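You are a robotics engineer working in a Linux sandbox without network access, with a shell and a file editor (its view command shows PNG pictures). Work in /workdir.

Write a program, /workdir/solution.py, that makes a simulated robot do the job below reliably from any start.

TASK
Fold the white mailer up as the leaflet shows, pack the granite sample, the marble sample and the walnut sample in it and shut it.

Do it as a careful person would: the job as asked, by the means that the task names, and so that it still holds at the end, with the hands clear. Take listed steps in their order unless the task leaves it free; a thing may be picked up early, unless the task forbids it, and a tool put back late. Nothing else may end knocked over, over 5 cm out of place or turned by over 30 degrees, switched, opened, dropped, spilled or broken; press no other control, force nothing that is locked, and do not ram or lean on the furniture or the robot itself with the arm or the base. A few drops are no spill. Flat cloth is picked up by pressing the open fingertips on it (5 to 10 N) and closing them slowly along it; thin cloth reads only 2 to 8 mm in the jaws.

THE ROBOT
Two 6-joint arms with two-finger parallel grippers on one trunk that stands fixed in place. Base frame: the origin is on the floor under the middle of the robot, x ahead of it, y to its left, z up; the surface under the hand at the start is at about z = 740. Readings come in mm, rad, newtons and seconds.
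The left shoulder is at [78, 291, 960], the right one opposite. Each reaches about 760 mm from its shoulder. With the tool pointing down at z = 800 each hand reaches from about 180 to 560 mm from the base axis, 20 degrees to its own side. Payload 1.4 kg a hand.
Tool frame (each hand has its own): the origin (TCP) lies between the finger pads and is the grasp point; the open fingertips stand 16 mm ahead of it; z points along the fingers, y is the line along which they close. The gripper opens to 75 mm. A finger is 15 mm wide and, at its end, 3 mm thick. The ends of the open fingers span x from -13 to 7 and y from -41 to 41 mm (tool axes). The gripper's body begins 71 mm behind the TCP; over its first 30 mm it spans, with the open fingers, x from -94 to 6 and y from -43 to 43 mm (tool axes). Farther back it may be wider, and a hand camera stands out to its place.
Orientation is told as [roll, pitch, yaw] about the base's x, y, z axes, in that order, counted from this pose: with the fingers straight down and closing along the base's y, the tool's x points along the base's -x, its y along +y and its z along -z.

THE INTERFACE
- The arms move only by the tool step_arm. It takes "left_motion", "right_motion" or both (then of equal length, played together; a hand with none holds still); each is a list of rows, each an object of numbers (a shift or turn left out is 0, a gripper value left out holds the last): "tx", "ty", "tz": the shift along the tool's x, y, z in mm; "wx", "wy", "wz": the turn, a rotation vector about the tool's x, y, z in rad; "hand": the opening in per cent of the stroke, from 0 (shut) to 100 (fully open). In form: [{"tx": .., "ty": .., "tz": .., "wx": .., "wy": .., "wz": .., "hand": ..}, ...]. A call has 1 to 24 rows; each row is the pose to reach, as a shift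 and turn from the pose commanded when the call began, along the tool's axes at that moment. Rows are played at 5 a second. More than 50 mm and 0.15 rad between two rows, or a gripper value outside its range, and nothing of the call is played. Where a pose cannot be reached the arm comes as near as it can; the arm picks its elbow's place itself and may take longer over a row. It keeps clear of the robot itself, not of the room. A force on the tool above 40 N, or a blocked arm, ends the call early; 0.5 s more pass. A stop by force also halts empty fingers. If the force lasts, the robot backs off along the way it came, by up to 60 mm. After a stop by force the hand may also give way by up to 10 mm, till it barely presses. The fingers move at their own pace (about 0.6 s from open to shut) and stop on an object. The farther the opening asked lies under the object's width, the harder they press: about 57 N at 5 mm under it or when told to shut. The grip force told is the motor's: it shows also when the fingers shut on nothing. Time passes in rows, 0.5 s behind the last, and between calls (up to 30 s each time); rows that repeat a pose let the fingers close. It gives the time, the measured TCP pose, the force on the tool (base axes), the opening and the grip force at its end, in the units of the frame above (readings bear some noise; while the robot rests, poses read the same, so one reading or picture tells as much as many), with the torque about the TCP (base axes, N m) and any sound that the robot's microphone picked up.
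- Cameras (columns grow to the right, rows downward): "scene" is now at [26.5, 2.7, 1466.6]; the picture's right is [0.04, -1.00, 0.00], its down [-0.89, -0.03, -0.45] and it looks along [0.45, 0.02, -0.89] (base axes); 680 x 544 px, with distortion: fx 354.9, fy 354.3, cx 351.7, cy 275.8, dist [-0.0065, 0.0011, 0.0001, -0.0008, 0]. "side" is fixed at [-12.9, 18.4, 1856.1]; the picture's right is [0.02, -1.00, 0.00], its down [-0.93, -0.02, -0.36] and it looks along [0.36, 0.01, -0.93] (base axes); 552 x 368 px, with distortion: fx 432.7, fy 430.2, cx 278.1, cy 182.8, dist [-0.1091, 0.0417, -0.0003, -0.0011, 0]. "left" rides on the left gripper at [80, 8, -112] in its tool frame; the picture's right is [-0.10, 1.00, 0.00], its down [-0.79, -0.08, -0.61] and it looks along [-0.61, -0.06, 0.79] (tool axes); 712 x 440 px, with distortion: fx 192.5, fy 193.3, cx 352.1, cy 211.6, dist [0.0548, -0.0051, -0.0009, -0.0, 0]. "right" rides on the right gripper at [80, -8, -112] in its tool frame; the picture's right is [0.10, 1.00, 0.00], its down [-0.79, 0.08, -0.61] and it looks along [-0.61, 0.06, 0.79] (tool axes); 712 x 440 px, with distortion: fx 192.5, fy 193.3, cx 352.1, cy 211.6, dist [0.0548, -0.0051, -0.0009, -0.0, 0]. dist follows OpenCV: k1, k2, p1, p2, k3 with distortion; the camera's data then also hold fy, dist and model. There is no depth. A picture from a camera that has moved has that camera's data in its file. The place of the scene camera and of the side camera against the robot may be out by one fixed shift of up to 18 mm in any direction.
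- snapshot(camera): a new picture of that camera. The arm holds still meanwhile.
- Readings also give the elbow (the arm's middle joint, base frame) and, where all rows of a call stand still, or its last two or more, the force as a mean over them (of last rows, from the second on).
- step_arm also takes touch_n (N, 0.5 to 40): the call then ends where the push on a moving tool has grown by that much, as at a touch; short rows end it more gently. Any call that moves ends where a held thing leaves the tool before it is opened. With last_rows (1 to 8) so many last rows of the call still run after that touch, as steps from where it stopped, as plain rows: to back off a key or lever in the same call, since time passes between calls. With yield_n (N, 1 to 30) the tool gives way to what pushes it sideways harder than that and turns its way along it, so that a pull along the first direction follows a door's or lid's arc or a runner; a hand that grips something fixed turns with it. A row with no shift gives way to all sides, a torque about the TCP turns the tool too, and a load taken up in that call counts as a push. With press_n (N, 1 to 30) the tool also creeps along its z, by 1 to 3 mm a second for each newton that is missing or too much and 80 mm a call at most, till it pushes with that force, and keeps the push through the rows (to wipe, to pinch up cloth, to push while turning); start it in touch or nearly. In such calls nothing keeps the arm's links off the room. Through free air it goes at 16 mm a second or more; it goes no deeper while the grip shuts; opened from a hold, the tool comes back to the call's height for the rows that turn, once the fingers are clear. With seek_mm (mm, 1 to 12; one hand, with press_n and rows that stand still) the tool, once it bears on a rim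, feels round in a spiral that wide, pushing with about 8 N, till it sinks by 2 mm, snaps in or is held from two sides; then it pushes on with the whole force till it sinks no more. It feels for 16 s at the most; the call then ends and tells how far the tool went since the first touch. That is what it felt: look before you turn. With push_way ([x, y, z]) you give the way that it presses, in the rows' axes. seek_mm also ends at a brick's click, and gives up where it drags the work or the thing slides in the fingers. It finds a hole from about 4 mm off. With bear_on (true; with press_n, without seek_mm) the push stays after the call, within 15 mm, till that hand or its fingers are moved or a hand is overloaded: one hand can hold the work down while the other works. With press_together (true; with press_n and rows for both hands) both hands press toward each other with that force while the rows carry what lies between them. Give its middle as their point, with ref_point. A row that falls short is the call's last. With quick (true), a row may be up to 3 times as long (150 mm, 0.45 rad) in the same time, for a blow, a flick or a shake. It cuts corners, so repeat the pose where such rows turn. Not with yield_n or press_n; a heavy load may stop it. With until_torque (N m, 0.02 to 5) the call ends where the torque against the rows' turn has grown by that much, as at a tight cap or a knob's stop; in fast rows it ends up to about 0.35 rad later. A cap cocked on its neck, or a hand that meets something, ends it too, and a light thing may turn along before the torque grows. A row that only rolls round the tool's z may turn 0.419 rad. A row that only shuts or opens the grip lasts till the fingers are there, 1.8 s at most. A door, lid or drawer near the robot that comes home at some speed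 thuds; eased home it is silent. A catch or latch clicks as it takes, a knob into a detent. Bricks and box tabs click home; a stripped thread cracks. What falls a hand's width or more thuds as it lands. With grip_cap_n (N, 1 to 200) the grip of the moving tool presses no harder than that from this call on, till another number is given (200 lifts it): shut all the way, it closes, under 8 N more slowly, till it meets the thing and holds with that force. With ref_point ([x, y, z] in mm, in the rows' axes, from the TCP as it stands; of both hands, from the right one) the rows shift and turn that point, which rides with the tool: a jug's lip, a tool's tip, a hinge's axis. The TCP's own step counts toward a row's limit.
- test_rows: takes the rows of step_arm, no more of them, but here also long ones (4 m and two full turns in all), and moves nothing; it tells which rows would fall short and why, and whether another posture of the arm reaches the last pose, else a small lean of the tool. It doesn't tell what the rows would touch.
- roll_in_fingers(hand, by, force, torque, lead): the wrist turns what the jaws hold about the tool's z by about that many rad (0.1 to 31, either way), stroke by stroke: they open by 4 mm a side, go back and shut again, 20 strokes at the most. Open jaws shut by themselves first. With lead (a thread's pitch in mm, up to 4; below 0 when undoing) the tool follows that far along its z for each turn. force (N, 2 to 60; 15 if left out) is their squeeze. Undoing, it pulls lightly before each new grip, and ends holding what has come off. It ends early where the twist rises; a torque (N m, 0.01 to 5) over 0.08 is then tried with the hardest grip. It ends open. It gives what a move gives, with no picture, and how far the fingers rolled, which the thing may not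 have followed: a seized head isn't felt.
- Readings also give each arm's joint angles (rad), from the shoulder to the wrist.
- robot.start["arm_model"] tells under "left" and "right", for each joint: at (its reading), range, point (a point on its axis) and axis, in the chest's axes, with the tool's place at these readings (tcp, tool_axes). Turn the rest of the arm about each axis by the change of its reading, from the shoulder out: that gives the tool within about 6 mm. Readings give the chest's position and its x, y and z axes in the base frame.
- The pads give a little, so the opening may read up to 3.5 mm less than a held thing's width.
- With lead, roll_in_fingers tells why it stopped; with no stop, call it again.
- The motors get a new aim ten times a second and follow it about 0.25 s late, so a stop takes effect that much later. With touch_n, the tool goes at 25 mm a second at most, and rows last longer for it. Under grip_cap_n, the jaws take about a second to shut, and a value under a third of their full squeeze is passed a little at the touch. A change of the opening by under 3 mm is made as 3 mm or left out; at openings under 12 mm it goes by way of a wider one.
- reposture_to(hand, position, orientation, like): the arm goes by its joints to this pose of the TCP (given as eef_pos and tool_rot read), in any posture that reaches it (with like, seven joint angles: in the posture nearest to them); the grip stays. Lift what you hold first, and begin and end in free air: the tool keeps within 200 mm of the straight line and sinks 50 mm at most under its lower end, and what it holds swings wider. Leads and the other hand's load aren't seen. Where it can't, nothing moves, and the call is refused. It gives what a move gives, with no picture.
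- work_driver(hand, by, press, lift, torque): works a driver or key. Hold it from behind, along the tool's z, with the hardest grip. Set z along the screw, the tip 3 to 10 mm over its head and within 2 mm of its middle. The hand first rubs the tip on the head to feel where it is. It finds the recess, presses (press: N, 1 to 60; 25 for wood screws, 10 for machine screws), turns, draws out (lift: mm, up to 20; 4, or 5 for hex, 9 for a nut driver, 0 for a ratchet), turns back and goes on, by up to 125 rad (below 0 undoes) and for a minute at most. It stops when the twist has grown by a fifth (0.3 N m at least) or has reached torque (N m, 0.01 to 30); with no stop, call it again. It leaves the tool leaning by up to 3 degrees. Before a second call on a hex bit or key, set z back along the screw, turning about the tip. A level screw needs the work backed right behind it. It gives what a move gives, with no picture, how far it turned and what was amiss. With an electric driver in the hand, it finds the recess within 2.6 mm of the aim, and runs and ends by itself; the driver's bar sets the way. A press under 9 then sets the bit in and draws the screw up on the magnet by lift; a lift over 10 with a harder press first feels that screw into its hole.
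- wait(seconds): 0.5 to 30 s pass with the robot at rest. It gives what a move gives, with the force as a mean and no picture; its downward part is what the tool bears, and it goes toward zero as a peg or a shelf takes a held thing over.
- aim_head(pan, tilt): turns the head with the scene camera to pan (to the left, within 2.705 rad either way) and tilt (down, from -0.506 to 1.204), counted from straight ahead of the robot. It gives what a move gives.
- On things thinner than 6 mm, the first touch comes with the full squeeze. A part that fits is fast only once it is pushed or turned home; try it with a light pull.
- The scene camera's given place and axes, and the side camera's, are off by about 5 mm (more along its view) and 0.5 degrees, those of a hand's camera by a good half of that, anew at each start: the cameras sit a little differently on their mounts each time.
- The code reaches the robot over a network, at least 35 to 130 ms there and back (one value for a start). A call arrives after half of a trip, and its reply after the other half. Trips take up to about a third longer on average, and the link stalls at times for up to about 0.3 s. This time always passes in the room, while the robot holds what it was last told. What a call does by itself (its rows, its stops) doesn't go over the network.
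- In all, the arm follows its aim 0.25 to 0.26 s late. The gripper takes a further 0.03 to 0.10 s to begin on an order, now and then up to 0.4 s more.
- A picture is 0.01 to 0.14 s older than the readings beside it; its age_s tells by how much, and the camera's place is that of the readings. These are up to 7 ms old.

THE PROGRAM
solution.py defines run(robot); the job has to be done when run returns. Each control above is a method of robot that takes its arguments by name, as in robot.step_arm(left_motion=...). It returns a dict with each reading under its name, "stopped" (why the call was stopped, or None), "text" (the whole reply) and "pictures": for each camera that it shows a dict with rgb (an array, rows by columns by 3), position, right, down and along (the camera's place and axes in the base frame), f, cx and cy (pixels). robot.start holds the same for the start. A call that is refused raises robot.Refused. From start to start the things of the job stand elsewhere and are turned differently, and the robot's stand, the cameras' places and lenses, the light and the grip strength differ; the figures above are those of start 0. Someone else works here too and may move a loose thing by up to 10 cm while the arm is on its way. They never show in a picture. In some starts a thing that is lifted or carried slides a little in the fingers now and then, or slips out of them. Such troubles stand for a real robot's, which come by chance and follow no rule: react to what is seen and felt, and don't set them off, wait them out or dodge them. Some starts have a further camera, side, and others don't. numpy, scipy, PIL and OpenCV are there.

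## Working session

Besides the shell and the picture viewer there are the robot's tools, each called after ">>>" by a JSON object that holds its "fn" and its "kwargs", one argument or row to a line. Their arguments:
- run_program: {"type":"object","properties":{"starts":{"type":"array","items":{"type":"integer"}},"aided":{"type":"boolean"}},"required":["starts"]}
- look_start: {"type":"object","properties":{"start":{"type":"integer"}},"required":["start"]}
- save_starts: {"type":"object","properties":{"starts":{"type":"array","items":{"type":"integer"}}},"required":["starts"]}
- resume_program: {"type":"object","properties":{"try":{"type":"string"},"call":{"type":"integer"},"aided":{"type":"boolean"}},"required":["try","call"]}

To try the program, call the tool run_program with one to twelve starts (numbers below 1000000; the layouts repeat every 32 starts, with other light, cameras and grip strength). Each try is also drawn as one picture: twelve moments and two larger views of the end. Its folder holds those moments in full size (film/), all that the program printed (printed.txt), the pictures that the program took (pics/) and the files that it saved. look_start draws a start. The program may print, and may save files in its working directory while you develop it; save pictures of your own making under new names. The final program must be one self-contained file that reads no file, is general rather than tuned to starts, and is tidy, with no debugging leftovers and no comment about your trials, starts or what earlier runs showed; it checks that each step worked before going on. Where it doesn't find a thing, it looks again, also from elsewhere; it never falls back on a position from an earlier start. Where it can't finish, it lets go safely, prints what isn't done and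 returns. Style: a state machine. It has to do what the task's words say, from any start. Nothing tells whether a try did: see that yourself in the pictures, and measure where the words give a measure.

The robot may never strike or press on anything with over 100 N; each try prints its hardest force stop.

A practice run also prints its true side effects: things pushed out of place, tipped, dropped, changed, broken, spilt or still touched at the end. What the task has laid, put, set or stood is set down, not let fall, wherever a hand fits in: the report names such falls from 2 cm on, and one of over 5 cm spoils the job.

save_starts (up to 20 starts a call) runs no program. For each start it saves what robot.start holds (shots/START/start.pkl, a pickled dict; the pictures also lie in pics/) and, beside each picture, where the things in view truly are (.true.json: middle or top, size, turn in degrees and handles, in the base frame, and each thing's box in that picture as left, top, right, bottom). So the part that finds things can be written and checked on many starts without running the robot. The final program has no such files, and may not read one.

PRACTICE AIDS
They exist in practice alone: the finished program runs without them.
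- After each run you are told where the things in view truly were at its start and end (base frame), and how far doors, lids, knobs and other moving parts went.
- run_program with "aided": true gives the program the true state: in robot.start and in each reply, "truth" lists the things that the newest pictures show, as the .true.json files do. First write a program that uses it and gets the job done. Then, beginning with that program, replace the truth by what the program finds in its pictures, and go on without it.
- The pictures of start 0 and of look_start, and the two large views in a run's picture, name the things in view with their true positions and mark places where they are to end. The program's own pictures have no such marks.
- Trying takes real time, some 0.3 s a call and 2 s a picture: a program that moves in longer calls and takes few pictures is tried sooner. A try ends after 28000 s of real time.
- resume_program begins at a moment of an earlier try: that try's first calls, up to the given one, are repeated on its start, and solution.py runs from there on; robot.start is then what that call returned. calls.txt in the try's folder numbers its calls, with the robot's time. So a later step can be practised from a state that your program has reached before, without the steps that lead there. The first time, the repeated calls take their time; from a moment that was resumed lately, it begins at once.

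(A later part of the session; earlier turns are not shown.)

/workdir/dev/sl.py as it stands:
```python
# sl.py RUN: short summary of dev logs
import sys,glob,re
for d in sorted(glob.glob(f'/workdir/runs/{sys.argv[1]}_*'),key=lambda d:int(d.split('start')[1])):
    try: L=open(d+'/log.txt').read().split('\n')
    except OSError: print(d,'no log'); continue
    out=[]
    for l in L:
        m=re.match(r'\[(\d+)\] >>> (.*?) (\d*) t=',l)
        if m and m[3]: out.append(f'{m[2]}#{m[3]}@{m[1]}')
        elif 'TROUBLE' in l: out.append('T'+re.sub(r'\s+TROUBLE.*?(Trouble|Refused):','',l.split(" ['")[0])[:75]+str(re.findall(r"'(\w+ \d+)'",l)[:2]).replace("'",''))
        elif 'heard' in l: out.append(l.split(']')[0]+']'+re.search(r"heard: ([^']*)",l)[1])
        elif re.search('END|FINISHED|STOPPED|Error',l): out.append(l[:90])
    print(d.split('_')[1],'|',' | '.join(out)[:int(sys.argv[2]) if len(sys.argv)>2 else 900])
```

>>> {"fn": "run_program", "kwargs": {
  "starts": [33,40,52,45,37,38,50,51],
  "aided": true
}}

```text
start 33: the program ran to its end; ended at 1210 s after 605 calls; force stops 0; side effects: none; picture: runs/077_start33/film.png
truly, at the start (base frame, mm): white mailer middle [558.0, -57.0, 741.0], turned 111.0 degrees; granite sample middle [399.0, 372.0, 749.0], turned -17.0 degrees; white mailer inside top [554.0, -58.0, 743.0], turned 111.0 degrees; marble sample middle [542.0, 326.0, 749.0], turned 64.0 degrees; walnut sample middle [539.0, -361.0, 749.0], turned -106.0 degrees; white mailer tuck flap middle [303.0, -153.0, 741.0], turned to -0.0 degrees (shut 90.0, open 0.0); white mailer right inner wall middle [484.0, 139.0, 741.0], turned to 0.0 degrees (shut 90.0, open 0.0); white mailer lid middle [385.0, -122.0, 741.0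], turned to 0.0 degrees (shut 90.0, open 0.0); white mailer right wall top middle [496.0, 107.0, 741.0], turned to 0.0 degrees (shut 90.0, open 0.0); white mailer right back ear middle [425.0, 34.0, 741.0], turned to 0.0 degrees (shut 90.0, open 0.0); white mailer right lid wing middle [342.0, -10.0, 741.0], turned to 0.0 degrees (shut 90.0, open 0.0); white mailer right outer wall middle [508.0, 74.0, 741.0], turned to 0.0 degrees (shut 90.0, open 0.0); white mailer left lid wing middle [427.0, -235.0, 741.0], turned to 0.0 degrees (shut 90.0, open 0.0); white mailer back wall middle [470.0, -90.0, 741.0], turned to -0.0 degrees (shut 90.0, open 0.0); white mailer right front ear middle [597.0, 99.0, 741.0], turned to -0.0 degrees (shut 90.0, open 0.0); white mailer left back ear middle [519.0, -213.0, 741.0], turned to 0.0 degrees (shut 90.0, open 0.0)
truly, at the end (base frame, mm): white mailer middle [376.0, -11.0, 741.0], turned -90.0 degrees; granite sample middle [377.0, 42.0, 752.0], turned -90.0 degrees; white mailer inside top [380.0, -11.0, 743.0], turned -90.0 degrees; marble sample middle [381.0, -7.0, 752.0], turned 89.0 degrees; walnut sample middle [377.0, -61.0, 752.0], turned -90.0 degrees; white mailer right wall top middle [377.0, -117.0, 804.0], turned to 91.3 degrees (shut 90.0, open 0.0); white mailer left wall top middle [376.0, 94.0, 805.0], turned to 86.9 degrees (shut 90.0, open 0.0); white mailer right outer wall middle [377.0, -120.0, 773.0], turned to 89.6 degrees (shut 90.0, open 0.0); white mailer left outer wall middle [376.0, 97.0, 773.0], turned to 89.6 degrees (shut 90.0, open 0.0); white mailer right back ear middle [410.0, -116.0, 771.0], turned to 89.6 degrees (shut 90.0, open 0.0); white mailer left back ear middle [410.0, 94.0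, 771.0], turned to 89.5 degrees (shut 90.0, open 0.0); white mailer right inner wall middle [377.0, -113.0, 773.0], turned to 88.1 degrees (shut 90.0, open 0.0); white mailer left inner wall middle [376.0, 90.0, 774.0], turned to 92.4 degrees (shut 90.0, open 0.0); white mailer right lid wing middle [377.0, -106.0, 779.0], turned to 95.6 degrees (shut 90.0, open 0.0); white mailer left lid wing middle [377.0, 84.0, 779.0], turned to 93.6 degrees (shut 90.0, open 0.0); white mailer right front ear middle [342.0, -117.0, 772.0], turned to 89.5 degrees (shut 90.0, open 0.0)
truly, parts that move: white mailer tuck flap turns from 90 (shut) to 0 (open) degrees: -0 at the start, -0.1 to 109 on the way, 88.1 at the end; white mailer right inner wall turns from 90 (shut) to 0 (open) degrees: 0 at the start, -1.2 to 107.3 on the way, 88.1 at the end; white mailer lid turns from 90 (shut) to 0 (open) degrees: 0 at the start, -22 to 91.5 on the way, 91.5 at the end; white mailer right wall top turns from 90 (shut) to 0 (open) degrees: 0 at the start, 0 to 99.2 on the way, 91.3 at the end; white mailer right back ear turns from 90 (shut) to 0 (open) degrees: 0 at the start, -52.4 to 157.4 on the way, 89.6 at the end; white mailer right lid wing turns from 90 (shut) to 0 (open) degrees: 0 at the start, -32.8 to 161.4 on the way, 95.6 at the end; white mailer right outer wall turns from 90 (shut) to 0 (open) degrees: 0 at the start, 0 to 90.5 on the way, 89.6 at the end; white mailer left lid wing turns from 90 (shut) to 0 (open) degrees: 0 at the start, 0 to 158.1 on the way, 93.6 at the end
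end None {'bring mailer': 2}

start 40: the program ran to its end; ended at 1146 s after 599 calls; force stops 1, the hardest at 40 N; side effects: none; picture: runs/077_start40/film.png
truly, at the start (base frame, mm): white mailer middle [452.0, -105.0, 741.0], turned -110.0 degrees; granite sample middle [453.0, 349.0, 749.0], turned -163.0 degrees; white mailer inside top [456.0, -106.0, 743.0], turned -110.0 degrees; marble sample middle [572.0, 286.0, 749.0], turned -86.0 degrees; walnut sample middle [573.0, -395.0, 749.0], turned -64.0 degrees; white mailer right front ear middle [320.0, -197.0, 741.0], turned to -0.0 degrees (shut 90.0, open 0.0); white mailer right outer wall middle [404.0, -236.0, 741.0], turned to 0.0 degrees (shut 90.0, open 0.0); white mailer front wall middle [365.0, -73.0, 741.0], turned to 0.0 degrees (shut 90.0, open 0.0); white mailer right wall top middle [391.0, -269.0, 741.0], turned to 0.0 degrees (shut 90.0, open 0.0); white mailer right inner wall middle [380.0, -301.0, 741.0], turned to 0.0 degrees (shut 90.0, open 0.0); white mailer left front ear middle [411.0, 51.0, 741.0], turned to -0.0 degrees (shut 90.0, open 0.0); white mailer right back ear middle [492.0, -261.0, 741.0], turned to 0.0 degrees (shut 90.0, open 0.0); white mailer back wall middle [539.0, -137.0, 741.0], turned to -0.0 degrees (shut 90.0, open 0.0); white mailer left outer wall middle [500.0, 27.0, 741.0], turned to 0.0 degrees (shut 90.0, open 0.0); white mailer left wall top middle [512.0, 59.0, 741.0], turned to 0.0 degrees (shut 90.0, open 0.0); white mailer left inner wall middle [524.0, 92.0, 741.0], turned to 0.0 degrees (shut 90.0, open 0.0)
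truly, at the end (base frame, mm): white mailer middle [379.0, -9.0, 741.0], turned -90.0 degrees; granite sample middle [382.0, 43.0, 752.0], turned -89.0 degrees; white mailer inside top [383.0, -9.0, 743.0], turned -90.0 degrees; marble sample middle [387.0, -9.0, 752.0], turned -91.0 degrees; walnut sample middle [384.0, -59.0, 752.0], turned -91.0 degrees; white mailer right wall top middle [380.0, -114.0, 805.0], turned to 89.1 degrees (shut 90.0, open 0.0); white mailer left wall top middle [378.0, 96.0, 804.0], turned to 92.8 degrees (shut 90.0, open 0.0); white mailer right outer wall middle [380.0, -118.0, 773.0], turned to 89.6 degrees (shut 90.0, open 0.0); white mailer left outer wall middle [378.0, 99.0, 773.0], turned to 89.6 degrees (shut 90.0, open 0.0); white mailer left back ear middle [412.0, 96.0, 771.0], turned to 89.6 degrees (shut 90.0, open 0.0); white mailer right inner wall middle [380.0, -111.0, 774.0], turned to 90.2 degrees (shut 90.0, open 0.0); white mailer left inner wall middle [379.0, 92.0, 773.0], turned to 86.6 degrees (shut 90.0, open 0.0); white mailer right lid wing middle [380.0, -104.0, 779.0], turned to 96.7 degrees (shut 90.0, open 0.0); white mailer left lid wing middle [379.0, 86.0, 779.0], turned to 93.8 degrees (shut 90.0, open 0.0); white mailer right front ear middle [345.0, -115.0, 772.0], turned to 89.5 degrees (shut 90.0, open 0.0); white mailer left front ear middle [344.0, 96.0, 772.0], turned to 89.7 degrees (shut 90.0, open 0.0)
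truly, parts that move: white mailer right front ear turns from 90 (shut) to 0 (open) degrees: -0 at the start, -78.9 to 157.6 on the way, 89.5 at the end; white mailer right outer wall turns from 90 (shut) to 0 (open) degrees: 0 at the start, 0 to 90.5 on the way, 89.6 at the end; white mailer front wall turns from 90 (shut) to 0 (open) degrees: 0 at the start, 0 to 161.3 on the way, 89.4 at the end; white mailer right wall top turns from 90 (shut) to 0 (open) degrees: 0 at the start, 0 to 99.3 on the way, 89.1 at the end; white mailer right inner wall turns from 90 (shut) to 0 (open) degrees: 0 at the start, 0 to 108 on the way, 90.2 at the end; white mailer left front ear turns from 90 (shut) to 0 (open) degrees: -0 at the start, -78.9 to 157.9 on the way, 89.7 at the end; white mailer right back ear turns from 90 (shut) to 0 (open) degrees: 0 at the start, -49 to 158.1 on the way, 89.5 at the end; white mailer back wall turns from 90 (shut) to 0 (open) degrees: -0 at the start, -0 to 153.4 on the way, 90.7 at the end
end None {'bring mailer': 1, 'front wall': 1}

start 52: the program ran to its end; ended at 1240 s after 636 calls; force stops 0; side effects: none; picture: runs/077_start52/film.png
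truly, at the start (base frame, mm): white mailer middle [479.0, -165.0, 741.0], turned -27.0 degrees; granite sample middle [508.0, 355.0, 749.0], turned -171.0 degrees; white mailer inside top [481.0, -162.0, 743.0], turned -27.0 degrees; marble sample middle [606.0, 285.0, 749.0], turned -74.0 degrees; walnut sample middle [677.0, -450.0, 749.0], turned -110.0 degrees; white mailer left lid wing middle [455.0, 55.0, 741.0], turned to 0.0 degrees (shut 90.0, open 0.0); white mailer left back ear middle [402.0, -24.0, 741.0], turned to 0.0 degrees (shut 90.0, open 0.0); white mailer left inner wall middle [292.0, -71.0, 741.0], turned to -0.0 degrees (shut 90.0, open 0.0); white mailer left wall top middle [323.0, -86.0, 741.0], turned to -0.0 degrees (shut 90.0, open 0.0); white mailer left outer wall middle [354.0, -102.0, 741.0], turned to -0.0 degrees (shut 90.0, open 0.0); white mailer lid middle [562.0, 0.0, 741.0], turned to -0.0 degrees (shut 90.0, open 0.0); white mailer back wall middle [521.0, -82.0, 741.0], turned to -0.0 degrees (shut 90.0, open 0.0); white mailer tuck flap middle [602.0, 78.0, 741.0], turned to -0.0 degrees (shut 90.0, open 0.0); white mailer left front ear middle [319.0, -187.0, 741.0], turned to -0.0 degrees (shut 90.0, open 0.0); white mailer front wall middle [437.0, -248.0, 741.0], turned to 0.0 degrees (shut 90.0, open 0.0); white mailer right front ear middle [556.0, -307.0, 741.0], turned to -0.0 degrees (shut 90.0, open 0.0)
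truly, at the end (base frame, mm): white mailer middle [378.0, -5.0, 741.0], turned -91.0 degrees; granite sample middle [380.0, 45.0, 752.0], turned -93.0 degrees; white mailer inside top [382.0, -5.0, 743.0], turned -91.0 degrees; marble sample middle [381.0, -4.0, 752.0], turned -92.0 degrees; walnut sample middle [375.0, -56.0, 752.0], turned -89.0 degrees; white mailer left wall top middle [379.0, 100.0, 805.0], turned to 87.1 degrees (shut 90.0, open 0.0); white mailer right wall top middle [377.0, -110.0, 805.0], turned to 85.0 degrees (shut 90.0, open 0.0); white mailer left outer wall middle [380.0, 103.0, 773.0], turned to 89.6 degrees (shut 90.0, open 0.0); white mailer right outer wall middle [377.0, -114.0, 773.0], turned to 89.6 degrees (shut 90.0, open 0.0); white mailer right back ear middle [410.0, -111.0, 771.0], turned to 89.6 degrees (shut 90.0, open 0.0); white mailer left back ear middle [413.0, 99.0, 771.0], turned to 89.6 degrees (shut 90.0, open 0.0); white mailer left inner wall middle [379.0, 96.0, 774.0], turned to 92.2 degrees (shut 90.0, open 0.0); white mailer right inner wall middle [377.0, -107.0, 774.0], turned to 94.3 degrees (shut 90.0, open 0.0); white mailer right lid wing middle [377.0, -100.0, 779.0], turned to 94.3 degrees (shut 90.0, open 0.0); white mailer left lid wing middle [380.0, 90.0, 779.0], turned to 95.6 degrees (shut 90.0, open 0.0); white mailer left front ear middle [345.0, 100.0, 772.0], turned to 89.7 degrees (shut 90.0, open 0.0)
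truly, parts that move: white mailer left lid wing turns from 90 (shut) to 0 (open) degrees: 0 at the start, 0 to 161.4 on the way, 95.6 at the end; white mailer left back ear turns from 90 (shut) to 0 (open) degrees: 0 at the start, -48.6 to 162.2 on the way, 89.6 at the end; white mailer left inner wall turns from 90 (shut) to 0 (open) degrees: -0 at the start, -0 to 109.9 on the way, 92.2 at the end; white mailer left wall top turns from 90 (shut) to 0 (open) degrees: -0 at the start, -0 to 98.2 on the way, 87.1 at the end; white mailer left outer wall turns from 90 (shut) to 0 (open) degrees: -0 at the start, -0.1 to 90.4 on the way, 89.6 at the end; white mailer lid turns from 90 (shut) to 0 (open) degrees: -0 at the start, -22.6 to 91.5 on the way, 91.4 at the end; white mailer back wall turns from 90 (shut) to 0 (open) degrees: -0 at the start, -0 to 153.2 on the way, 90.7 at the end; white mailer tuck flap turns from 90 (shut) to 0 (open) degrees: -0 at the start, -0 to 118.7 on the way, 88.1 at the end
end None {'bring mailer': 1, 'place mailer': 1, 'pack walnut': 1}

start 45: the program ran to its end; ended at 1205 s after 626 calls; force stops 0; side effects: none; picture: runs/077_start45/film.png
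truly, at the start (base frame, mm): white mailer middle [489.0, -65.0, 741.0], turned 21.0 degrees; granite sample middle [431.0, 466.0, 749.0], turned -141.0 degrees; white mailer inside top [487.0, -62.0, 743.0], turned 21.0 degrees; marble sample middle [555.0, 349.0, 749.0], turned -99.0 degrees; walnut sample middle [565.0, -255.0, 749.0], turned -162.0 degrees; white mailer left lid wing middle [310.0, 66.0, 741.0], turned to 0.0 degrees (shut 90.0, open 0.0); white mailer tuck flap middle [392.0, 189.0, 741.0], turned to -0.0 degrees (shut 90.0, open 0.0); white mailer lid middle [423.0, 107.0, 741.0], turned to -0.0 degrees (shut 90.0, open 0.0); white mailer left back ear middle [332.0, -26.0, 741.0], turned to 0.0 degrees (shut 90.0, open 0.0); white mailer back wall middle [456.0, 22.0, 741.0], turned to -0.0 degrees (shut 90.0, open 0.0); white mailer left front ear middle [397.0, -198.0, 741.0], turned to -0.0 degrees (shut 90.0, open 0.0); white mailer right lid wing middle [536.0, 151.0, 741.0], turned to 0.0 degrees (shut 90.0, open 0.0); white mailer left outer wall middle [358.0, -115.0, 741.0], turned to 0.0 degrees (shut 90.0, open 0.0); white mailer left wall top middle [325.0, -127.0, 741.0], turned to 0.0 degrees (shut 90.0, open 0.0); white mailer right back ear middle [580.0, 67.0, 741.0], turned to 0.0 degrees (shut 90.0, open 0.0); white mailer left inner wall middle [293.0, -139.0, 741.0], turned to 0.0 degrees (shut 90.0, open 0.0)
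truly, at the end (base frame, mm): white mailer middle [378.0, -9.0, 741.0], turned -91.0 degrees; granite sample middle [382.0, 41.0, 752.0], turned -92.0 degrees; white mailer inside top [382.0, -9.0, 743.0], turned -91.0 degrees; marble sample middle [382.0, -9.0, 752.0], turned -94.0 degrees; walnut sample middle [380.0, -62.0, 752.0], turned -92.0 degrees; white mailer left wall top middle [380.0, 96.0, 804.0], turned to 92.8 degrees (shut 90.0, open 0.0); white mailer right wall top middle [375.0, -114.0, 804.0], turned to 90.8 degrees (shut 90.0, open 0.0); white mailer left outer wall middle [381.0, 99.0, 773.0], turned to 89.6 degrees (shut 90.0, open 0.0); white mailer left back ear middle [414.0, 95.0, 771.0], turned to 89.7 degrees (shut 90.0, open 0.0); white mailer right outer wall middle [375.0, -118.0, 773.0], turned to 89.6 degrees (shut 90.0, open 0.0); white mailer left inner wall middle [380.0, 92.0, 773.0], turned to 86.5 degrees (shut 90.0, open 0.0); white mailer right back ear middle [408.0, -115.0, 771.0], turned to 89.6 degrees (shut 90.0, open 0.0); white mailer left lid wing middle [380.0, 86.0, 779.0], turned to 95.7 degrees (shut 90.0, open 0.0); white mailer left front ear middle [346.0, 97.0, 772.0], turned to 89.7 degrees (shut 90.0, open 0.0); white mailer right inner wall middle [375.0, -110.0, 773.0], turned to 88.6 degrees (shut 90.0, open 0.0); white mailer right lid wing middle [375.0, -104.0, 779.0], turned to 95.3 degrees (shut 90.0, open 0.0)
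truly, parts that move: white mailer left lid wing turns from 90 (shut) to 0 (open) degrees: 0 at the start, 0 to 161.5 on the way, 95.7 at the end; white mailer tuck flap turns from 90 (shut) to 0 (open) degrees: -0 at the start, -0.1 to 117.3 on the way, 88.6 at the end; white mailer lid turns from 90 (shut) to 0 (open) degrees: -0 at the start, -22.4 to 91 on the way, 91 at the end; white mailer left back ear turns from 90 (shut) to 0 (open) degrees: 0 at the start, -51.1 to 157.9 on the way, 89.7 at the end; white mailer back wall turns from 90 (shut) to 0 (open) degrees: -0 at the start, -0 to 154 on the way, 91.1 at the end; white mailer left front ear turns from 90 (shut) to 0 (open) degrees: -0 at the start, -74.2 to 157.7 on the way, 89.7 at the end; white mailer right lid wing turns from 90 (shut) to 0 (open) degrees: 0 at the start, -35.8 to 161 on the way, 95.3 at the end; white mailer left outer wall turns from 90 (shut) to 0 (open) degrees: 0 at the start, -0.1 to 90.4 on the way, 89.6 at the end
end None {}

start 37: the program ran to its end; ended at 1168 s after 617 calls; force stops 0; side effects: none; picture: runs/077_start37/film.png
truly, at the start (base frame, mm): white mailer middle [419.0, -163.0, 741.0], turned -22.0 degrees; granite sample middle [514.0, 308.0, 749.0], turned -160.0 degrees; white mailer inside top [420.0, -160.0, 743.0], turned -22.0 degrees; marble sample middle [412.0, 296.0, 749.0], turned 75.0 degrees; walnut sample middle [399.0, -427.0, 749.0], turned -93.0 degrees; white mailer left outer wall middle [289.0, -111.0, 741.0], turned to 0.0 degrees (shut 90.0, open 0.0); white mailer left wall top middle [257.0, -97.0, 741.0], turned to 0.0 degrees (shut 90.0, open 0.0); white mailer left front ear middle [261.0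, -198.0, 741.0], turned to -0.0 degrees (shut 90.0, open 0.0); white mailer left inner wall middle [225.0, -85.0, 741.0], turned to 0.0 degrees (shut 90.0, open 0.0); white mailer left back ear middle [330.0, -28.0, 741.0], turned to 0.0 degrees (shut 90.0, open 0.0); white mailer front wall middle [384.0, -249.0, 741.0], turned to 0.0 degrees (shut 90.0, open 0.0); white mailer left lid wing middle [377.0, 54.0, 741.0], turned to 0.0 degrees (shut 90.0, open 0.0); white mailer back wall middle [454.0, -77.0, 741.0], turned to -0.0 degrees (shut 90.0, open 0.0); white mailer lid middle [488.0, 8.0, 741.0], turned to -0.0 degrees (shut 90.0, open 0.0); white mailer right outer wall middle [548.0, -216.0, 741.0], turned to 0.0 degrees (shut 90.0, open 0.0); white mailer right front ear middle [507.0, -298.0, 741.0], turned to -0.0 degrees (shut 90.0, open 0.0)
truly, at the end (base frame, mm): white mailer middle [385.0, -13.0, 741.0], turned -90.0 degrees; granite sample middle [388.0, 38.0, 752.0], turned -92.0 degrees; white mailer inside top [389.0, -13.0, 743.0], turned -90.0 degrees; marble sample middle [392.0, -12.0, 752.0], turned 89.0 degrees; walnut sample middle [388.0, -65.0, 752.0], turned -89.0 degrees; white mailer left wall top middle [386.0, 92.0, 804.0], turned to 92.7 degrees (shut 90.0, open 0.0); white mailer right wall top middle [384.0, -118.0, 805.0], turned to 89.0 degrees (shut 90.0, open 0.0); white mailer left outer wall middle [386.0, 95.0, 773.0], turned to 89.6 degrees (shut 90.0, open 0.0); white mailer left back ear middle [419.0, 92.0, 771.0], turned to 89.6 degrees (shut 90.0, open 0.0); white mailer left inner wall middle [386.0, 88.0, 773.0], turned to 86.6 degrees (shut 90.0, open 0.0); white mailer right outer wall middle [384.0,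 -122.0, 773.0], turned to 89.6 degrees (shut 90.0, open 0.0); white mailer left lid wing middle [386.0, 83.0, 779.0], turned to 92.6 degrees (shut 90.0, open 0.0); white mailer left front ear middle [351.0, 92.0, 772.0], turned to 89.6 degrees (shut 90.0, open 0.0); white mailer right inner wall middle [384.0, -115.0, 774.0], turned to 90.3 degrees (shut 90.0, open 0.0); white mailer right back ear middle [418.0, -119.0, 771.0], turned to 89.6 degrees (shut 90.0, open 0.0); white mailer right lid wing middle [385.0, -109.0, 779.0], turned to 93.9 degrees (shut 90.0, open 0.0)
truly, parts that move: white mailer left outer wall turns from 90 (shut) to 0 (open) degrees: 0 at the start, -0.1 to 90.4 on the way, 89.6 at the end; white mailer left wall top turns from 90 (shut) to 0 (open) degrees: 0 at the start, 0 to 98.5 on the way, 92.7 at the end; white mailer left front ear turns from 90 (shut) to 0 (open) degrees: -0 at the start, -76.4 to 157.2 on the way, 89.6 at the end; white mailer left inner wall turns from 90 (shut) to 0 (open) degrees: 0 at the start, 0 to 109.3 on the way, 86.6 at the end; white mailer left back ear turns from 90 (shut) to 0 (open) degrees: 0 at the start, -52.8 to 160.9 on the way, 89.6 at the end; white mailer front wall turns from 90 (shut) to 0 (open) degrees: 0 at the start, 0 to 160.5 on the way, 89.3 at the end; white mailer left lid wing turns from 90 (shut) to 0 (open) degrees: 0 at the start, 0 to 164.1 on the way, 92.6 at the end; white mailer back wall turns from 90 (shut) to 0 (open) degrees: -0 at the start, -0 to 154.4 on the way, 91 at the end
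end None {'bring mailer': 1}

start 38: the program ran to its end; ended at 125 s after 90 calls; force stops 0; side effects: none; picture: runs/077_start38/film.png
truly, at the start (base frame, mm): white mailer middle [453.0, -138.0, 741.0], turned 2.0 degrees; granite sample middle [389.0, 235.0, 749.0], turned -35.0 degrees; white mailer inside top [452.0, -134.0, 743.0], turned 2.0 degrees; marble sample middle [637.0, 264.0, 749.0], turned 43.0 degrees; walnut sample middle [572.0, -373.0, 749.0], turned -27.0 degrees; white mailer left front ear middle [324.0, -235.0, 741.0], turned to -0.0 degrees (shut 90.0, open 0.0); white mailer left lid wing middle [324.0, 42.0, 741.0], turned to 0.0 degrees (shut 90.0, open 0.0); white mailer left outer wall middle [313.0, -144.0, 741.0], turned to -0.0 degrees (shut 90.0, open 0.0); white mailer front wall middle [457.0, -231.0, 741.0], turned to 0.0 degrees (shut 90.0, open 0.0); white mailer left wall top middle [278.0, -145.0, 741.0], turned to -0.0 degrees (shut 90.0, open 0.0); white mailer tuck flap middle [441.0, 134.0, 741.0], turned to -0.0 degrees (shut 90.0, open 0.0); white mailer left inner wall middle [244.0, -147.0, 741.0], turned to -0.0 degrees (shut 90.0, open 0.0); white mailer lid middle [445.0, 46.0, 741.0], turned to -0.0 degrees (shut 90.0, open 0.0); white mailer left back ear middle [316.0, -52.0, 741.0], turned to 0.0 degrees (shut 90.0, open 0.0); white mailer back wall middle [449.0, -45.0, 741.0], turned to -0.0 degrees (shut 90.0, open 0.0); white mailer right front ear middle [589.0, -224.0, 741.0], turned to -0.0 degrees (shut 90.0, open 0.0)
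truly, at the end (base frame, mm): white mailer middle [409.0, -4.0, 742.0], turned -85.0 degrees; granite sample middle [393.0, 342.0, 749.0], turned -24.0 degrees; white mailer inside top [413.0, -4.0, 743.0], turned -85.0 degrees; marble sample middle [637.0, 264.0, 749.0], turned 43.0 degrees; walnut sample middle [572.0, -373.0, 749.0], turned -27.0 degrees; white mailer left inner wall middle [390.0, 204.0, 742.0], turned to 0.0 degrees (shut 90.0, open 0.0); white mailer right inner wall middle [428.0, -212.0, 742.0], turned to 0.0 degrees (shut 90.0, open 0.0); white mailer right front ear middle [330.0, -144.0, 742.0], turned to 0.1 degrees (shut 90.0, open 0.0); white mailer left wall top middle [393.0, 170.0, 742.0], turned to 0.0 degrees (shut 90.0, open 0.0); white mailer left front ear middle [306.0, 119.0, 742.0], turned to 0.0 degrees (shut 90.0, open 0.0); white mailer right wall top middle [425.0, -178.0, 742.0], turned to 0.0 degrees (shut 90.0, open 0.0); white mailer left outer wall middle [397.0, 135.0, 742.0], turned to -0.0 degrees (shut 90.0, open 0.0); white mailer right outer wall middle [422.0, -144.0, 742.0], turned to -0.0 degrees (shut 90.0, open 0.0); white mailer left back ear middle [489.0, 136.0, 742.0], turned to 0.1 degrees (shut 90.0, open 0.0)
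truly, parts that move: white mailer left front ear turns from 90 (shut) to 0 (open) degrees: -0 at the start, -0 to -0 on the way, 0 at the end; white mailer left lid wing turns from 90 (shut) to 0 (open) degrees: 0 at the start, 0 to 0.5 on the way, -0 at the end; white mailer left outer wall turns from 90 (shut) to 0 (open) degrees: -0 at the start, -0 to -0 on the way, -0 at the end; white mailer front wall turns from 90 (shut) to 0 (open) degrees: 0 at the start, 0 to 0 on the way, 0 at the end; white mailer left wall top turns from 90 (shut) to 0 (open) degrees: -0 at the start, -0 to -0 on the way, 0 at the end; white mailer tuck flap turns from 90 (shut) to 0 (open) degrees: -0 at the start, -0 to -0 on the way, -0 at the end; white mailer left inner wall turns from 90 (shut) to 0 (open) degrees: -0 at the start, -0 to -0 on the way, 0 at the end; white mailer lid turns from 90 (shut) to 0 (open) degrees: -0 at the start, -0 to 0.1 on the way, 0.1 at the end
bring mailer: the left hand can't reach [535. 129. 800.]
end bring mailer {}

start 50: the program ran to its end; ended at 1175 s after 628 calls; force stops 0; side effects: none; picture: runs/077_start50/film.png
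truly, at the start (base frame, mm): white mailer middle [439.0, -138.0, 741.0], turned -33.0 degrees; granite sample middle [467.0, 395.0, 749.0], turned 167.0 degrees; white mailer inside top [442.0, -135.0, 743.0], turned -33.0 degrees; marble sample middle [477.0, 232.0, 749.0], turned -103.0 degrees; walnut sample middle [437.0, -363.0, 749.0], turned 76.0 degrees; white mailer left front ear middle [278.0, -142.0, 741.0], turned to -0.0 degrees (shut 90.0, open 0.0); white mailer left outer wall middle [323.0, -61.0, 741.0], turned to 0.0 degrees (shut 90.0, open 0.0); white mailer left wall top middle [293.0, -42.0, 741.0], turned to 0.0 degrees (shut 90.0, open 0.0); white mailer front wall middle [388.0, -216.0, 741.0], turned to 0.0 degrees (shut 90.0, open 0.0); white mailer left back ear middle [379.0, 11.0, 741.0], turned to 0.0 degrees (shut 90.0, open 0.0); white mailer left inner wall middle [265.0, -23.0, 741.0], turned to 0.0 degrees (shut 90.0, open 0.0); white mailer left lid wing middle [441.0, 83.0, 741.0], turned to 0.0 degrees (shut 90.0, open 0.0); white mailer back wall middle [491.0, -61.0, 741.0], turned to -0.0 degrees (shut 90.0, open 0.0); white mailer right front ear middle [500.0, -288.0, 741.0], turned to -0.0 degrees (shut 90.0, open 0.0); white mailer lid middle [541.0, 16.0, 741.0], turned to -0.0 degrees (shut 90.0, open 0.0); white mailer right outer wall middle [556.0, -215.0, 741.0], turned to 0.0 degrees (shut 90.0, open 0.0)
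truly, at the end (base frame, mm): white mailer middle [401.0, -15.0, 742.0], turned -90.0 degrees; granite sample middle [404.0, 34.0, 752.0], turned 89.0 degrees; white mailer inside top [405.0, -15.0, 743.0], turned -90.0 degrees; walnut sample middle [399.0, -68.0, 752.0], turned 90.0 degrees; white mailer right wall top middle [401.0, -120.0, 804.0], turned to 90.8 degrees (shut 90.0, open 0.0); white mailer left wall top middle [401.0, 91.0, 804.0], turned to 95.0 degrees (shut 90.0, open 0.0); white mailer right outer wall middle [401.0, -123.0, 773.0], turned to 89.6 degrees (shut 90.0, open 0.0); white mailer right inner wall middle [401.0, -116.0, 773.0], turned to 88.5 degrees (shut 90.0, open 0.0); white mailer left outer wall middle [401.0, 94.0, 773.0], turned to 89.6 degrees (shut 90.0, open 0.0); white mailer right lid wing middle [401.0, -110.0, 779.0], turned to 95.0 degrees (shut 90.0, open 0.0); white mailer right front ear middle [367.0, -120.0, 772.0], turned to 89.5 degrees (shut 90.0, open 0.0); white mailer left inner wall middle [401.0, 87.0, 773.0], turned to 84.8 degrees (shut 90.0, open 0.0); white mailer left back ear middle [435.0, 90.0, 771.0], turned to 89.6 degrees (shut 90.0, open 0.0); white mailer left front ear middle [367.0, 90.0, 772.0], turned to 89.5 degrees (shut 90.0, open 0.0); white mailer left lid wing middle [401.0, 79.0, 779.0], turned to 97.4 degrees (shut 90.0, open 0.0); white mailer lid middle [401.0, -15.0, 802.0], turned to 91.0 degrees (shut 90.0, open 0.0)
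truly, parts that move: white mailer left front ear turns from 90 (shut) to 0 (open) degrees: -0 at the start, -73.1 to 157.8 on the way, 89.5 at the end; white mailer left outer wall turns from 90 (shut) to 0 (open) degrees: 0 at the start, -0.1 to 90.5 on the way, 89.6 at the end; white mailer left wall top turns from 90 (shut) to 0 (open) degrees: 0 at the start, 0 to 98.9 on the way, 95 at the end; white mailer front wall turns from 90 (shut) to 0 (open) degrees: 0 at the start, 0 to 159.4 on the way, 89.2 at the end; white mailer left back ear turns from 90 (shut) to 0 (open) degrees: 0 at the start, -49 to 160.5 on the way, 89.6 at the end; white mailer left inner wall turns from 90 (shut) to 0 (open) degrees: 0 at the start, 0 to 99 on the way, 84.8 at the end; white mailer left lid wing turns from 90 (shut) to 0 (open) degrees: 0 at the start, 0 to 164.4 on the way, 97.4 at the end; white mailer back wall turns from 90 (shut) to 0 (open) degrees: -0 at the start, -0 to 153.4 on the way, 91.1 at the end
pack walnut: the walnut sample is not where it was
end None {'find samples': 1, 'pack walnut': 1}

start 51: the program ran to its end; ended at 1100 s after 628 calls; force stops 0; side effects: none; picture: runs/077_start51/film.png
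truly, at the start (base frame, mm): white mailer middle [343.0, 57.0, 741.0], turned -143.0 degrees; granite sample middle [216.0, 379.0, 749.0], turned -100.0 degrees; white mailer inside top [346.0, 54.0, 743.0], turned -143.0 degrees; marble sample middle [444.0, 483.0, 749.0], turned 45.0 degrees; walnut sample middle [451.0, -370.0, 749.0], turned 14.0 degrees; white mailer right outer wall middle [231.0, -27.0, 741.0], turned to 0.0 degrees (shut 90.0, open 0.0); white mailer right back ear middle [293.0, -96.0, 741.0], turned to 0.0 degrees (shut 90.0, open 0.0); white mailer right wall top middle [204.0, -48.0, 741.0], turned to 0.0 degrees (shut 90.0, open 0.0); white mailer right inner wall middle [176.0, -68.0, 741.0], turned to 0.0 degrees (shut 90.0, open 0.0); white mailer back wall middle [399.0, -17.0, 741.0], turned to -0.0 degrees (shut 90.0, open 0.0); white mailer right front ear middle [182.0, 51.0, 741.0], turned to -0.0 degrees (shut 90.0, open 0.0); white mailer left front ear middle [394.0, 210.0, 741.0], turned to -0.0 degrees (shut 90.0, open 0.0); white mailer right lid wing middle [358.0, -163.0, 741.0], turned to 0.0 degrees (shut 90.0, open 0.0); white mailer front wall middle [288.0, 131.0, 741.0], turned to 0.0 degrees (shut 90.0, open 0.0); white mailer lid middle [454.0, -90.0, 741.0], turned to -0.0 degrees (shut 90.0, open 0.0); white mailer left outer wall middle [455.0, 141.0, 741.0], turned to 0.0 degrees (shut 90.0, open 0.0)
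truly, at the end (base frame, mm): white mailer middle [381.0, -16.0, 741.0], turned -90.0 degrees; granite sample middle [216.0, 379.0, 749.0], turned -100.0 degrees; white mailer inside top [385.0, -16.0, 743.0], turned -90.0 degrees; marble sample middle [444.0, 483.0, 749.0], turned 45.0 degrees; walnut sample middle [451.0, -370.0, 749.0], turned 14.0 degrees; white mailer right wall top middle [380.0, -122.0, 804.0], turned to 90.9 degrees (shut 90.0, open 0.0); white mailer right lid wing middle [448.0, -137.0, 865.0], turned to -9.2 degrees (shut 90.0, open 0.0); white mailer left lid wing middle [445.0, 104.0, 865.0], turned to 0.8 degrees (shut 90.0, open 0.0); white mailer left wall top middle [382.0, 89.0, 805.0], turned to 87.1 degrees (shut 90.0, open 0.0); white mailer right front ear middle [346.0, -121.0, 772.0], turned to 89.9 degrees (shut 90.0, open 0.0); white mailer right outer wall middle [380.0, -125.0, 773.0], turned to 89.6 degrees (shut 90.0, open 0.0); white mailer left front ear middle [347.0, 89.0, 772.0], turned to 89.5 degrees (shut 90.0, open 0.0); white mailer left outer wall middle [382.0, 92.0, 773.0], turned to 89.6 degrees (shut 90.0, open 0.0); white mailer right inner wall middle [380.0, -118.0, 773.0], turned to 88.5 degrees (shut 90.0, open 0.0); white mailer left inner wall middle [382.0, 85.0, 774.0], turned to 92.2 degrees (shut 90.0, open 0.0); white mailer right back ear middle [415.0, -122.0, 772.0], turned to 89.8 degrees (shut 90.0, open 0.0)
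truly, parts that move: white mailer right outer wall turns from 90 (shut) to 0 (open) degrees: 0 at the start, 0 to 90.5 on the way, 89.6 at the end; white mailer right back ear turns from 90 (shut) to 0 (open) degrees: 0 at the start, -47.5 to 160.6 on the way, 89.8 at the end; white mailer right wall top turns from 90 (shut) to 0 (open) degrees: 0 at the start, 0 to 98.7 on the way, 90.9 at the end; white mailer right inner wall turns from 90 (shut) to 0 (open) degrees: 0 at the start, -1.2 to 108.8 on the way, 88.5 at the end; white mailer back wall turns from 90 (shut) to 0 (open) degrees: -0 at the start, -0 to 153 on the way, 89.4 at the end; white mailer right front ear turns from 90 (shut) to 0 (open) degrees: -0 at the start, -77.9 to 161.2 on the way, 89.9 at the end; white mailer left front ear turns from 90 (shut) to 0 (open) degrees: -0 at the start, -77.9 to 157.2 on the way, 89.5 at the end; white mailer right lid wing turns from 90 (shut) to 0 (open) degrees: 0 at the start, -39 to 67.1 on the way, -9.2 at the end
front wall: the front wall slipped off the finger
lift lid: the right hand can't reach [ 579. -131.  789.]
pack granite: the granite sample is out of reach
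pack granite: the granite sample is out of reach
pack granite: the granite sample is out of reach
pack granite: the granite sample is out of reach
pack granite: the granite sample is out of reach
pack granite: the granite sample is out of reach
pack granite: the granite sample is out of reach
pack granite: the granite sample is out of reach
end pack granite {'front wall': 1, 'lift lid': 1, 'right ears': 1, 'pack granite': 7}
```

```bash
cd /workdir/dev; python3 sl.py 077; tail -22 ../runs/077_start38/log.txt | cut -c1-260
```

```text
start33 | bring mailer#1@62 | bring mailer#2@161 | [360]click, click | [425]click, click | [605] FINISHED t=1210 real=1375
start37 | bring mailer#1@80 | [367]click, click | [433]click, click | [617] FINISHED t=1167 real=1283
start38 | T[72] the left hand can't reach [535. 129. 800.][shove_blank 1698, move 297] | [90] END the mailer is not seen | [90] STOPPED at bring mailer t=124 real=146
start40 | bring mailer#1@135 | front wall#1@147 | [361]click, click | [426]click, click | [599] FINISHED t=1146 real=1290
start45 | [382]click, click | [442]click, click | [626] FINISHED t=1205 real=1312
start50 | [354]click, click | [420]click, click | T[486] the walnut sample is not where it was[pack_sample 1877, approach 1824] | find samples#1@502 | pack walnut#1@510 | [628] FINISHED t=1175 real=1314
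start51 | T[115] the front wall slipped off the finger [][] | front wall#1@132 | T[197] the right hand can't reach [ 579. -131.  789.][raise_wing 1189, move 1004] | lift lid#1@215 | right ears#1@335 | [410]click, click | [478]click, click | T[499] the granite sample is out of reach[pack_sample 1865, draw_sample 1844] | pack granite#1@516 | T[516] the granite sample is out of reach[pack_sample 1865, draw_sample 1843] | pack granite#2@532 | T[532] the granite sample is out of reach[pack_sample 1865, draw_sample 1843] | pack granite#3@548 | T[548] the granite sample is out of reach[pack_sample 1865, draw_sample 1843] | pack granite#4@564 | T[564] the granite sample is out of reach[pack_sample 1865, draw_sample 1843] | pack granite#5@580 | T[580] the granite sample is out of reach[pack_sample 1865, draw_sample 1843] | pack granite#6@596 | T[596] the granite sample is out of reach[pack_sample 1865, dra
start52 | place mailer#1@78 | bring mailer#1@174 | [376]click, click | [443]click, click | pack walnut#1@526 | [636] FINISHED t=1239 real=1332
[29] >>> map bench  t=40 real=42
[35]    track 3 share 0.76 moved 1.2 [ 459.9 -136.3    2.5]
[35]    = [ 459.9 -136.3    2.5]/[ 453. -138.    2.] 
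[35] >>> find samples  t=44 real=47
[43]    = [ 459.5 -135.6    2.6]/[ 453. -138.    2.]  gra=[397. 240.  56.]/[389. 235. 749.  55.] mar=[647. 268. 136.]/[637. 264. 749. 133.] wal=[ 581. -371.   60.]/[ 572. -373.  749.   63.]
[43] >>> clear bench  t=52 real=65
[45]    locate granite [395. 240.  56.] 0.81 [389. 235. 749.  55.]
[47]    locate granite [395. 240.  56.] 0.83 [389. 235. 749.  55.]
[56]    locate granite [400. 348.  64.] 0.81 [393. 342. 749.  66.]
[60]    = [ 459.4 -136.1    2.6]/[ 453. -138.    2.]  gra=[400. 348.  64.]/[393. 342. 749.  66.] mar=[647. 268. 136.]/[637. 264. 749. 133.] wal=[ 581. -371.   60.]/[ 572. -373.  749.   63.]
[60] >>> bring mailer  t=72 real=83
[72]    TROUBLE <run_path>.Trouble: the left hand can't reach [535. 129. 800.] ['shove_blank 1698', 'move 297', 'play 318']
[88]    track 3 share 0.12 moved 4.5 [ 462.9 -134.7    3. ]
[88]    track 3 share 0.22 moved 4.0 [531.8 -56.5  42.3]
[88]    track 3 share 0.25 moved 6.2 [ 508.2 -140.4  -27.9]
[88]    track 3 share 0.23 moved 7.6 [535.4 -52.2  39.6]
[90]    track 1 share 0.10 moved 3.0 [ 462.1 -135.5    2.8]
[90]    track 1 share 0.29 moved 2.8 [ 491.7 -124.6  -33.9]
[90]    track 1 share 0.28 moved 6.1 [ 503.  -135.8  -29. ]
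[90]    track 1 share 0.25 moved 3.2 [523.3 -12.2  22.8]
[90] END the mailer is not seen
[90] STOPPED at bring mailer t=124 real=146
```

```bash
cd /workdir/dev; grep -v "track" ../runs/077_start51/log.txt | cut -c1-230 | head -70; cat V.py
```

```text
[0] >>> survey  t=0 real=0
[5]    = [ 355.5   70.3 -143.2]/[ 343.   57. -143.] lfe=-3/-0 
[5] >>> calibrate  t=8 real=12
[30]    = [ 336.3   62.  -143.2]/[ 343.   57. -143.] 
[30] >>> map bench  t=44 real=42
[36]    = [ 337.1   60.7 -143.3]/[ 343.   57. -143.] 
[36] >>> find samples  t=47 real=48
[44]    = [ 336.    62.1 -143.2]/[ 343.   57. -143.]  gra=[209. 385. 168.]/[216. 379. 749. 170.] mar=[439. 491. 140.]/[444. 483. 749. 135.] wal=[ 442. -364.  108.]/[ 451. -370.  749.  104.]
[44] >>> bring mailer  t=57 real=66
[61]    = [375.4  -8.  -91.1]/[383. -13. -91.] 
[61] >>> refine calibration  t=88 real=107
[98]    = [374.7  -8.1 -91.1]/[383. -13. -91.] 
[98] >>> front wall  t=137 real=149
[115]    TROUBLE <run_path>.Trouble: the front wall slipped off the finger []
[132]    = [374.2  -9.2 -91.1]/[383. -13. -91.] 
[132] >>> front wall 1 t=192 real=209
[171]    = [375.3  -9.6 -90.2]/[384. -14. -90.] front=94/96 lfe=-42/-44 rfe=-46/-44 
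[171] >>> lift lid  t=271 real=304
[197]    TROUBLE <run_path>.Trouble: the right hand can't reach [ 579. -131.  789.] ['raise_wing 1189', 'move 1004', 'move 297']
[215]    = [375.   -9.7 -90.2]/[383. -15. -90.] front=94/95 lfe=-42/-44 rfe=-42/-44 rw=15/16 ri=3/-0 
[215] >>> lift lid 1 t=345 real=376
[250]    = [376.5  -9.  -89.4]/[385. -15. -89.] front=94/95 back=41/-0 lfe=-42/-44 rfe=-43/-44 rw=29/30 
[250] >>> back wall  t=420 real=453
[274]    = [375.6 -10.1 -89.6]/[384. -15. -89.] front=90/95 back=92/-0 lfe=-42/-44 lbe=-21/-22 rfe=-42/-44 rbe=-22/0 rw=28/29 
[274] >>> left ears  t=482 real=522
[304]    = [375.7 -10.8 -89.6]/[384. -15. -89.] front=82/90 back=81/91 lfe=95/92 lbe=96/93 rfe=-43/-44 rbe=-22/-22 rw=30/29 
[304] >>> right ears  t=564 real=620
[335]    = [376.3 -10.2 -89.5]/[385. -15. -89.] front=81/82 back=78/82 lfe=95/92 lbe=96/93 rfe=83/93 rbe=96/-22 rw=31/29 
[335] >>> right ears 1 t=649 real=708
[354]    = [376.7 -10.2 -89.7]/[385. -15. -89.] front=77/81 back=78/78 lfe=94/92 lbe=95/93 rfe=99/96 rbe=96/95 rw=31/29 
[354] >>> square walls  t=694 real=758
[376]    = [377.4 -10.4 -89.6]/[386. -15. -89.] front=92/77 back=90/78 lid=4/1 lfe=96/92 lbe=96/93 rfe=99/96 rbe=98/95 rw=31/29 
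[376] >>> left side  t=747 real=807
[405]    ! step_arm ['stopped in row 5 (left hand): the held thing left the tool; the commanded pose is now the measured one']
[410]    ! step_arm ['heard: click, click']
[426]    = [376.2 -10.3 -90.4]/[383. -15. -90.] front=89/92 back=91/92 rfe=98/96 rbe=97/95 rw=30/29 ri=3/-0 
[426] >>> flatten wing  t=843 real=917
[444]    = [376.9 -10.8 -90.4]/[384. -16. -90.] front=89/90 back=89/90 lw=3/1 rfe=98/96 rbe=97/94 rw=-13/-9 ri=4/-0 
[444] >>> right side  t=880 real=956
[473]    ! step_arm ['stopped in row 5 (right hand): the held thing left the tool; the commanded pose is now the measured one']
[478]    ! step_arm ['heard: click, click']
[494]    = [372.6 -16.  -90.7]/[381. -16. -90.] front=89/90 back=90/88 rw=-11/-9 
[494] >>> pack granite  t=974 real=1071
[497]    locate granite [209. 391. 164.] 0.79 [216. 379. 749. 170.]
[499]    locate granite [207. 387. 168.] 0.80 [216. 379. 749. 170.]
[499]    TROUBLE <run_path>.Trouble: the granite sample is out of reach ['pack_sample 1865', 'draw_sample 1844', 'way_from 1841']
[516]    = [371.6 -15.9 -91. ]/[381. -16. -90.] front=88/90 back=90/89 rw=-11/-9  gra=[207. 387. 168.]/[216. 379. 749. 170.] mar=[439. 491. 140.]/[444. 483. 749. 135.] wal=[ 442. -364.  108.]/[ 451. -370.  749.  104.]
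[516] >>> pack granite 1 t=1004 real=1090
[516]    TROUBLE <run_path>.Trouble: the granite sample is out of reach ['pack_sample 1865', 'draw_sample 1843', 'approach 1816']
[532]    = [371.5 -16.1 -91. ]/[381. -16. -90.] front=88/90 back=90/89 rw=-11/-9  gra=[207. 387. 168.]/[216. 379. 749. 170.] mar=[439. 491. 140.]/[444. 483. 749. 135.] wal=[ 442. -364.  108.]/[ 451. -370.  749.  104.]
[532] >>> pack granite 2 t=1017 real=1101
[532]    TROUBLE <run_path>.Trouble: the granite sample is out of reach ['pack_sample 1865', 'draw_sample 1843', 'approach 1816']
[548]    = [371.5 -16.2 -90.9]/[381. -16. -90.] front=88/90 back=90/89 rw=-10/-9  gra=[207. 387. 168.]/[216. 379. 749. 170.] mar=[439. 491. 140.]/[444. 483. 749. 135.] wal=[ 442. -364.  108.]/[ 451. -370.  749.  104.]
[548] >>> pack granite 3 t=1032 real=1112
[548]    TROUBLE <run_path>.Trouble: the granite sample is out of reach ['pack_sample 1865', 'draw_sample 1843', 'approach 1816']
[564]    = [371.5 -15.7 -90.9]/[381. -16. -90.] front=88/90 back=90/89 rw=-10/-9  gra=[207. 387. 168.]/[216. 379. 749. 170.] mar=[439. 491. 140.]/[444. 483. 749. 135.] wal=[ 442. -364.  108.]/[ 451. -370.  749.  104.]
[564] >>> pack granite 4 t=1046 real=1124
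[564]    TROUBLE <run_path>.Trouble: the granite sample is out of reach ['pack_sample 1865', 'draw_sample 1843', 'approach 1816']
[580]    = [371.6 -15.7 -90.8]/[381. -16. -90.] front=89/90 back=90/89 rw=-9/-9  gra=[207. 387. 168.]/[216. 379. 749. 170.] mar=[439. 491. 140.]/[444. 483. 749. 135.] wal=[ 442. -364.  108.]/[ 451. -370.  749.  104.]
[580] >>> pack granite 5 t=1059 real=1136
[580]    TROUBLE <run_path>.Trouble: the granite sample is out of reach ['pack_sample 1865', 'draw_sample 1843', 'approach 1816']
[596]    = [371.6 -14.3 -91. ]/[381. -16. -90.] front=89/90 back=90/89 rw=-9/-9  gra=[207. 387. 168.]/[216. 379. 749. 170.] mar=[439. 491. 140.]/[444. 483. 749. 135.] wal=[ 442. -364.  108.]/[ 451. -370.  749.  104.]
[596] >>> pack granite 6 t=1073 real=1146
[596]    TROUBLE <run_path>.Trouble: the granite sample is out of reach ['pack_sample 1865', 'draw_sample 1843', 'approach 1816']
[612]    = [371.4 -15.1 -90.8]/[381. -16. -90.] front=89/90 back=89/89 rw=-9/-9  gra=[207. 387. 168.]/[216. 379. 749. 170.] mar=[439. 491. 140.]/[444. 483. 749. 135.] wal=[ 442. -364.  108.]/[ 451. -370.  749.  104.]
[612] >>> pack granite 7 t=1086 real=1157
[612]    TROUBLE <run_path>.Trouble: the granite sample is out of reach ['pack_sample 1865', 'draw_sample 1843', 'approach 1816']
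[628]    = [371.4 -15.8 -91. ]/[381. -16. -90.] front=88/90 back=89/89 rw=-9/-9  gra=[207. 387. 168.]/[216. 379. 749. 170.] mar=[439. 491. 140.]/[444. 483. 749. 135.] wal=[ 442. -364.  108.]/[ 451. -370.  749.  104.]
[628] STOPPED at pack granite t=1100 real=1168
# helpers for looking at dev logs
exec(open('/workdir/dev/L.py').read())
src=open('/workdir/dev/lib/x_dev.py').read(); exec(src[src.index('def plain'):src.index('def _picture')])
np.set_printoptions(precision=1,suppress=True,linewidth=200)
_L={}
def load(run):
    if run not in _L: _L[run]=pickle.load(open(glob.glob(f'/workdir/runs/{run}*')[0]+'/log.pkl','rb')) if '_start' not in run else pickle.load(open(f'/workdir/runs/{run}/log.pkl','rb'))
    return _L[run]
def job_at(run,n):
    """job, picture, truth of picture call n"""
    L=load(run); e=next(e for e in L['pics'] if e['n']>=n); s=rich(e['state']); job=Job(Rob(s['reply'])); restore(job,s)
    k=[k for k in L['saves'] if k<=e['n']]
    b=rich(L['saves'][max(k)][1])['bench'] if k else None
    if b: restore(job,s|dict(bench=b))
    d=dict(e['pic']); d['rgb']=cv2.imdecode(d['png'],1)[:,:,::-1]
    return job,Picture(d,job.rig,getattr(job.rig,e['cam'],None)),e['truth']
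def trace(run,a,b,arms='lr',base=False):
    L=load(run)
    for t in L['trace']:
        if a<=t[1][0]<=b:
            n,k,r,aims=rich(t); job=job_at(run,max([e['n'] for e in L['pics'] if e['n']<=n] or [n]))[0]; job.rig.take(r); out=f'{n}'
            nxt=[rich(u)[3] for u in L['trace'] if u[1][0]>n][:1] or [aims]
            for h,(aim,trim) in zip(job.hands,nxt[0]):
                if h.arm.name[0] in arms:
                    A,o=(np.eye(3),vec(0,0,740)) if base else (h.axes,job.mailer.origin)
                    out+=f' {h.arm.name[0]} aim{(aim.p-o)@A} at{(h.arm.pose().p-o)@A} F{(h.arm.force@A).round().astype(int)} g{h.arm.gap:.0f}'
            print(out)
def crop(p,im,centre,w,h,sc):
    c=(p.project(centre)*sc).astype(int); im=cv2.copyMakeBorder(im,h,h,w,w,0); return im[c[1]+h//2:c[1]+h//2+h,c[0]+w//2:c[0]+w//2+w]
def view(run,ns,w=400,h=300,sc=2,cols=3,edges=True,at=(0,20,40)):
    ims=[]
    for n in ns:
        job,p,T=job_at(run,n); s=sc*(1 if p.arm else 1.6)
        im=draw(p,job.mailer,s) if edges else cv2.resize(p.rgb[:,:,::-1],None,fx=s,fy=s,interpolation=cv2.INTER_CUBIC)
        ims.append(crop(p,im,job.mailer.at(*at),w,h,s)); cv2.putText(ims[-1],str(n),(3,14),0,.5,(0,0,255))
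    sheet(ims,cols)
```

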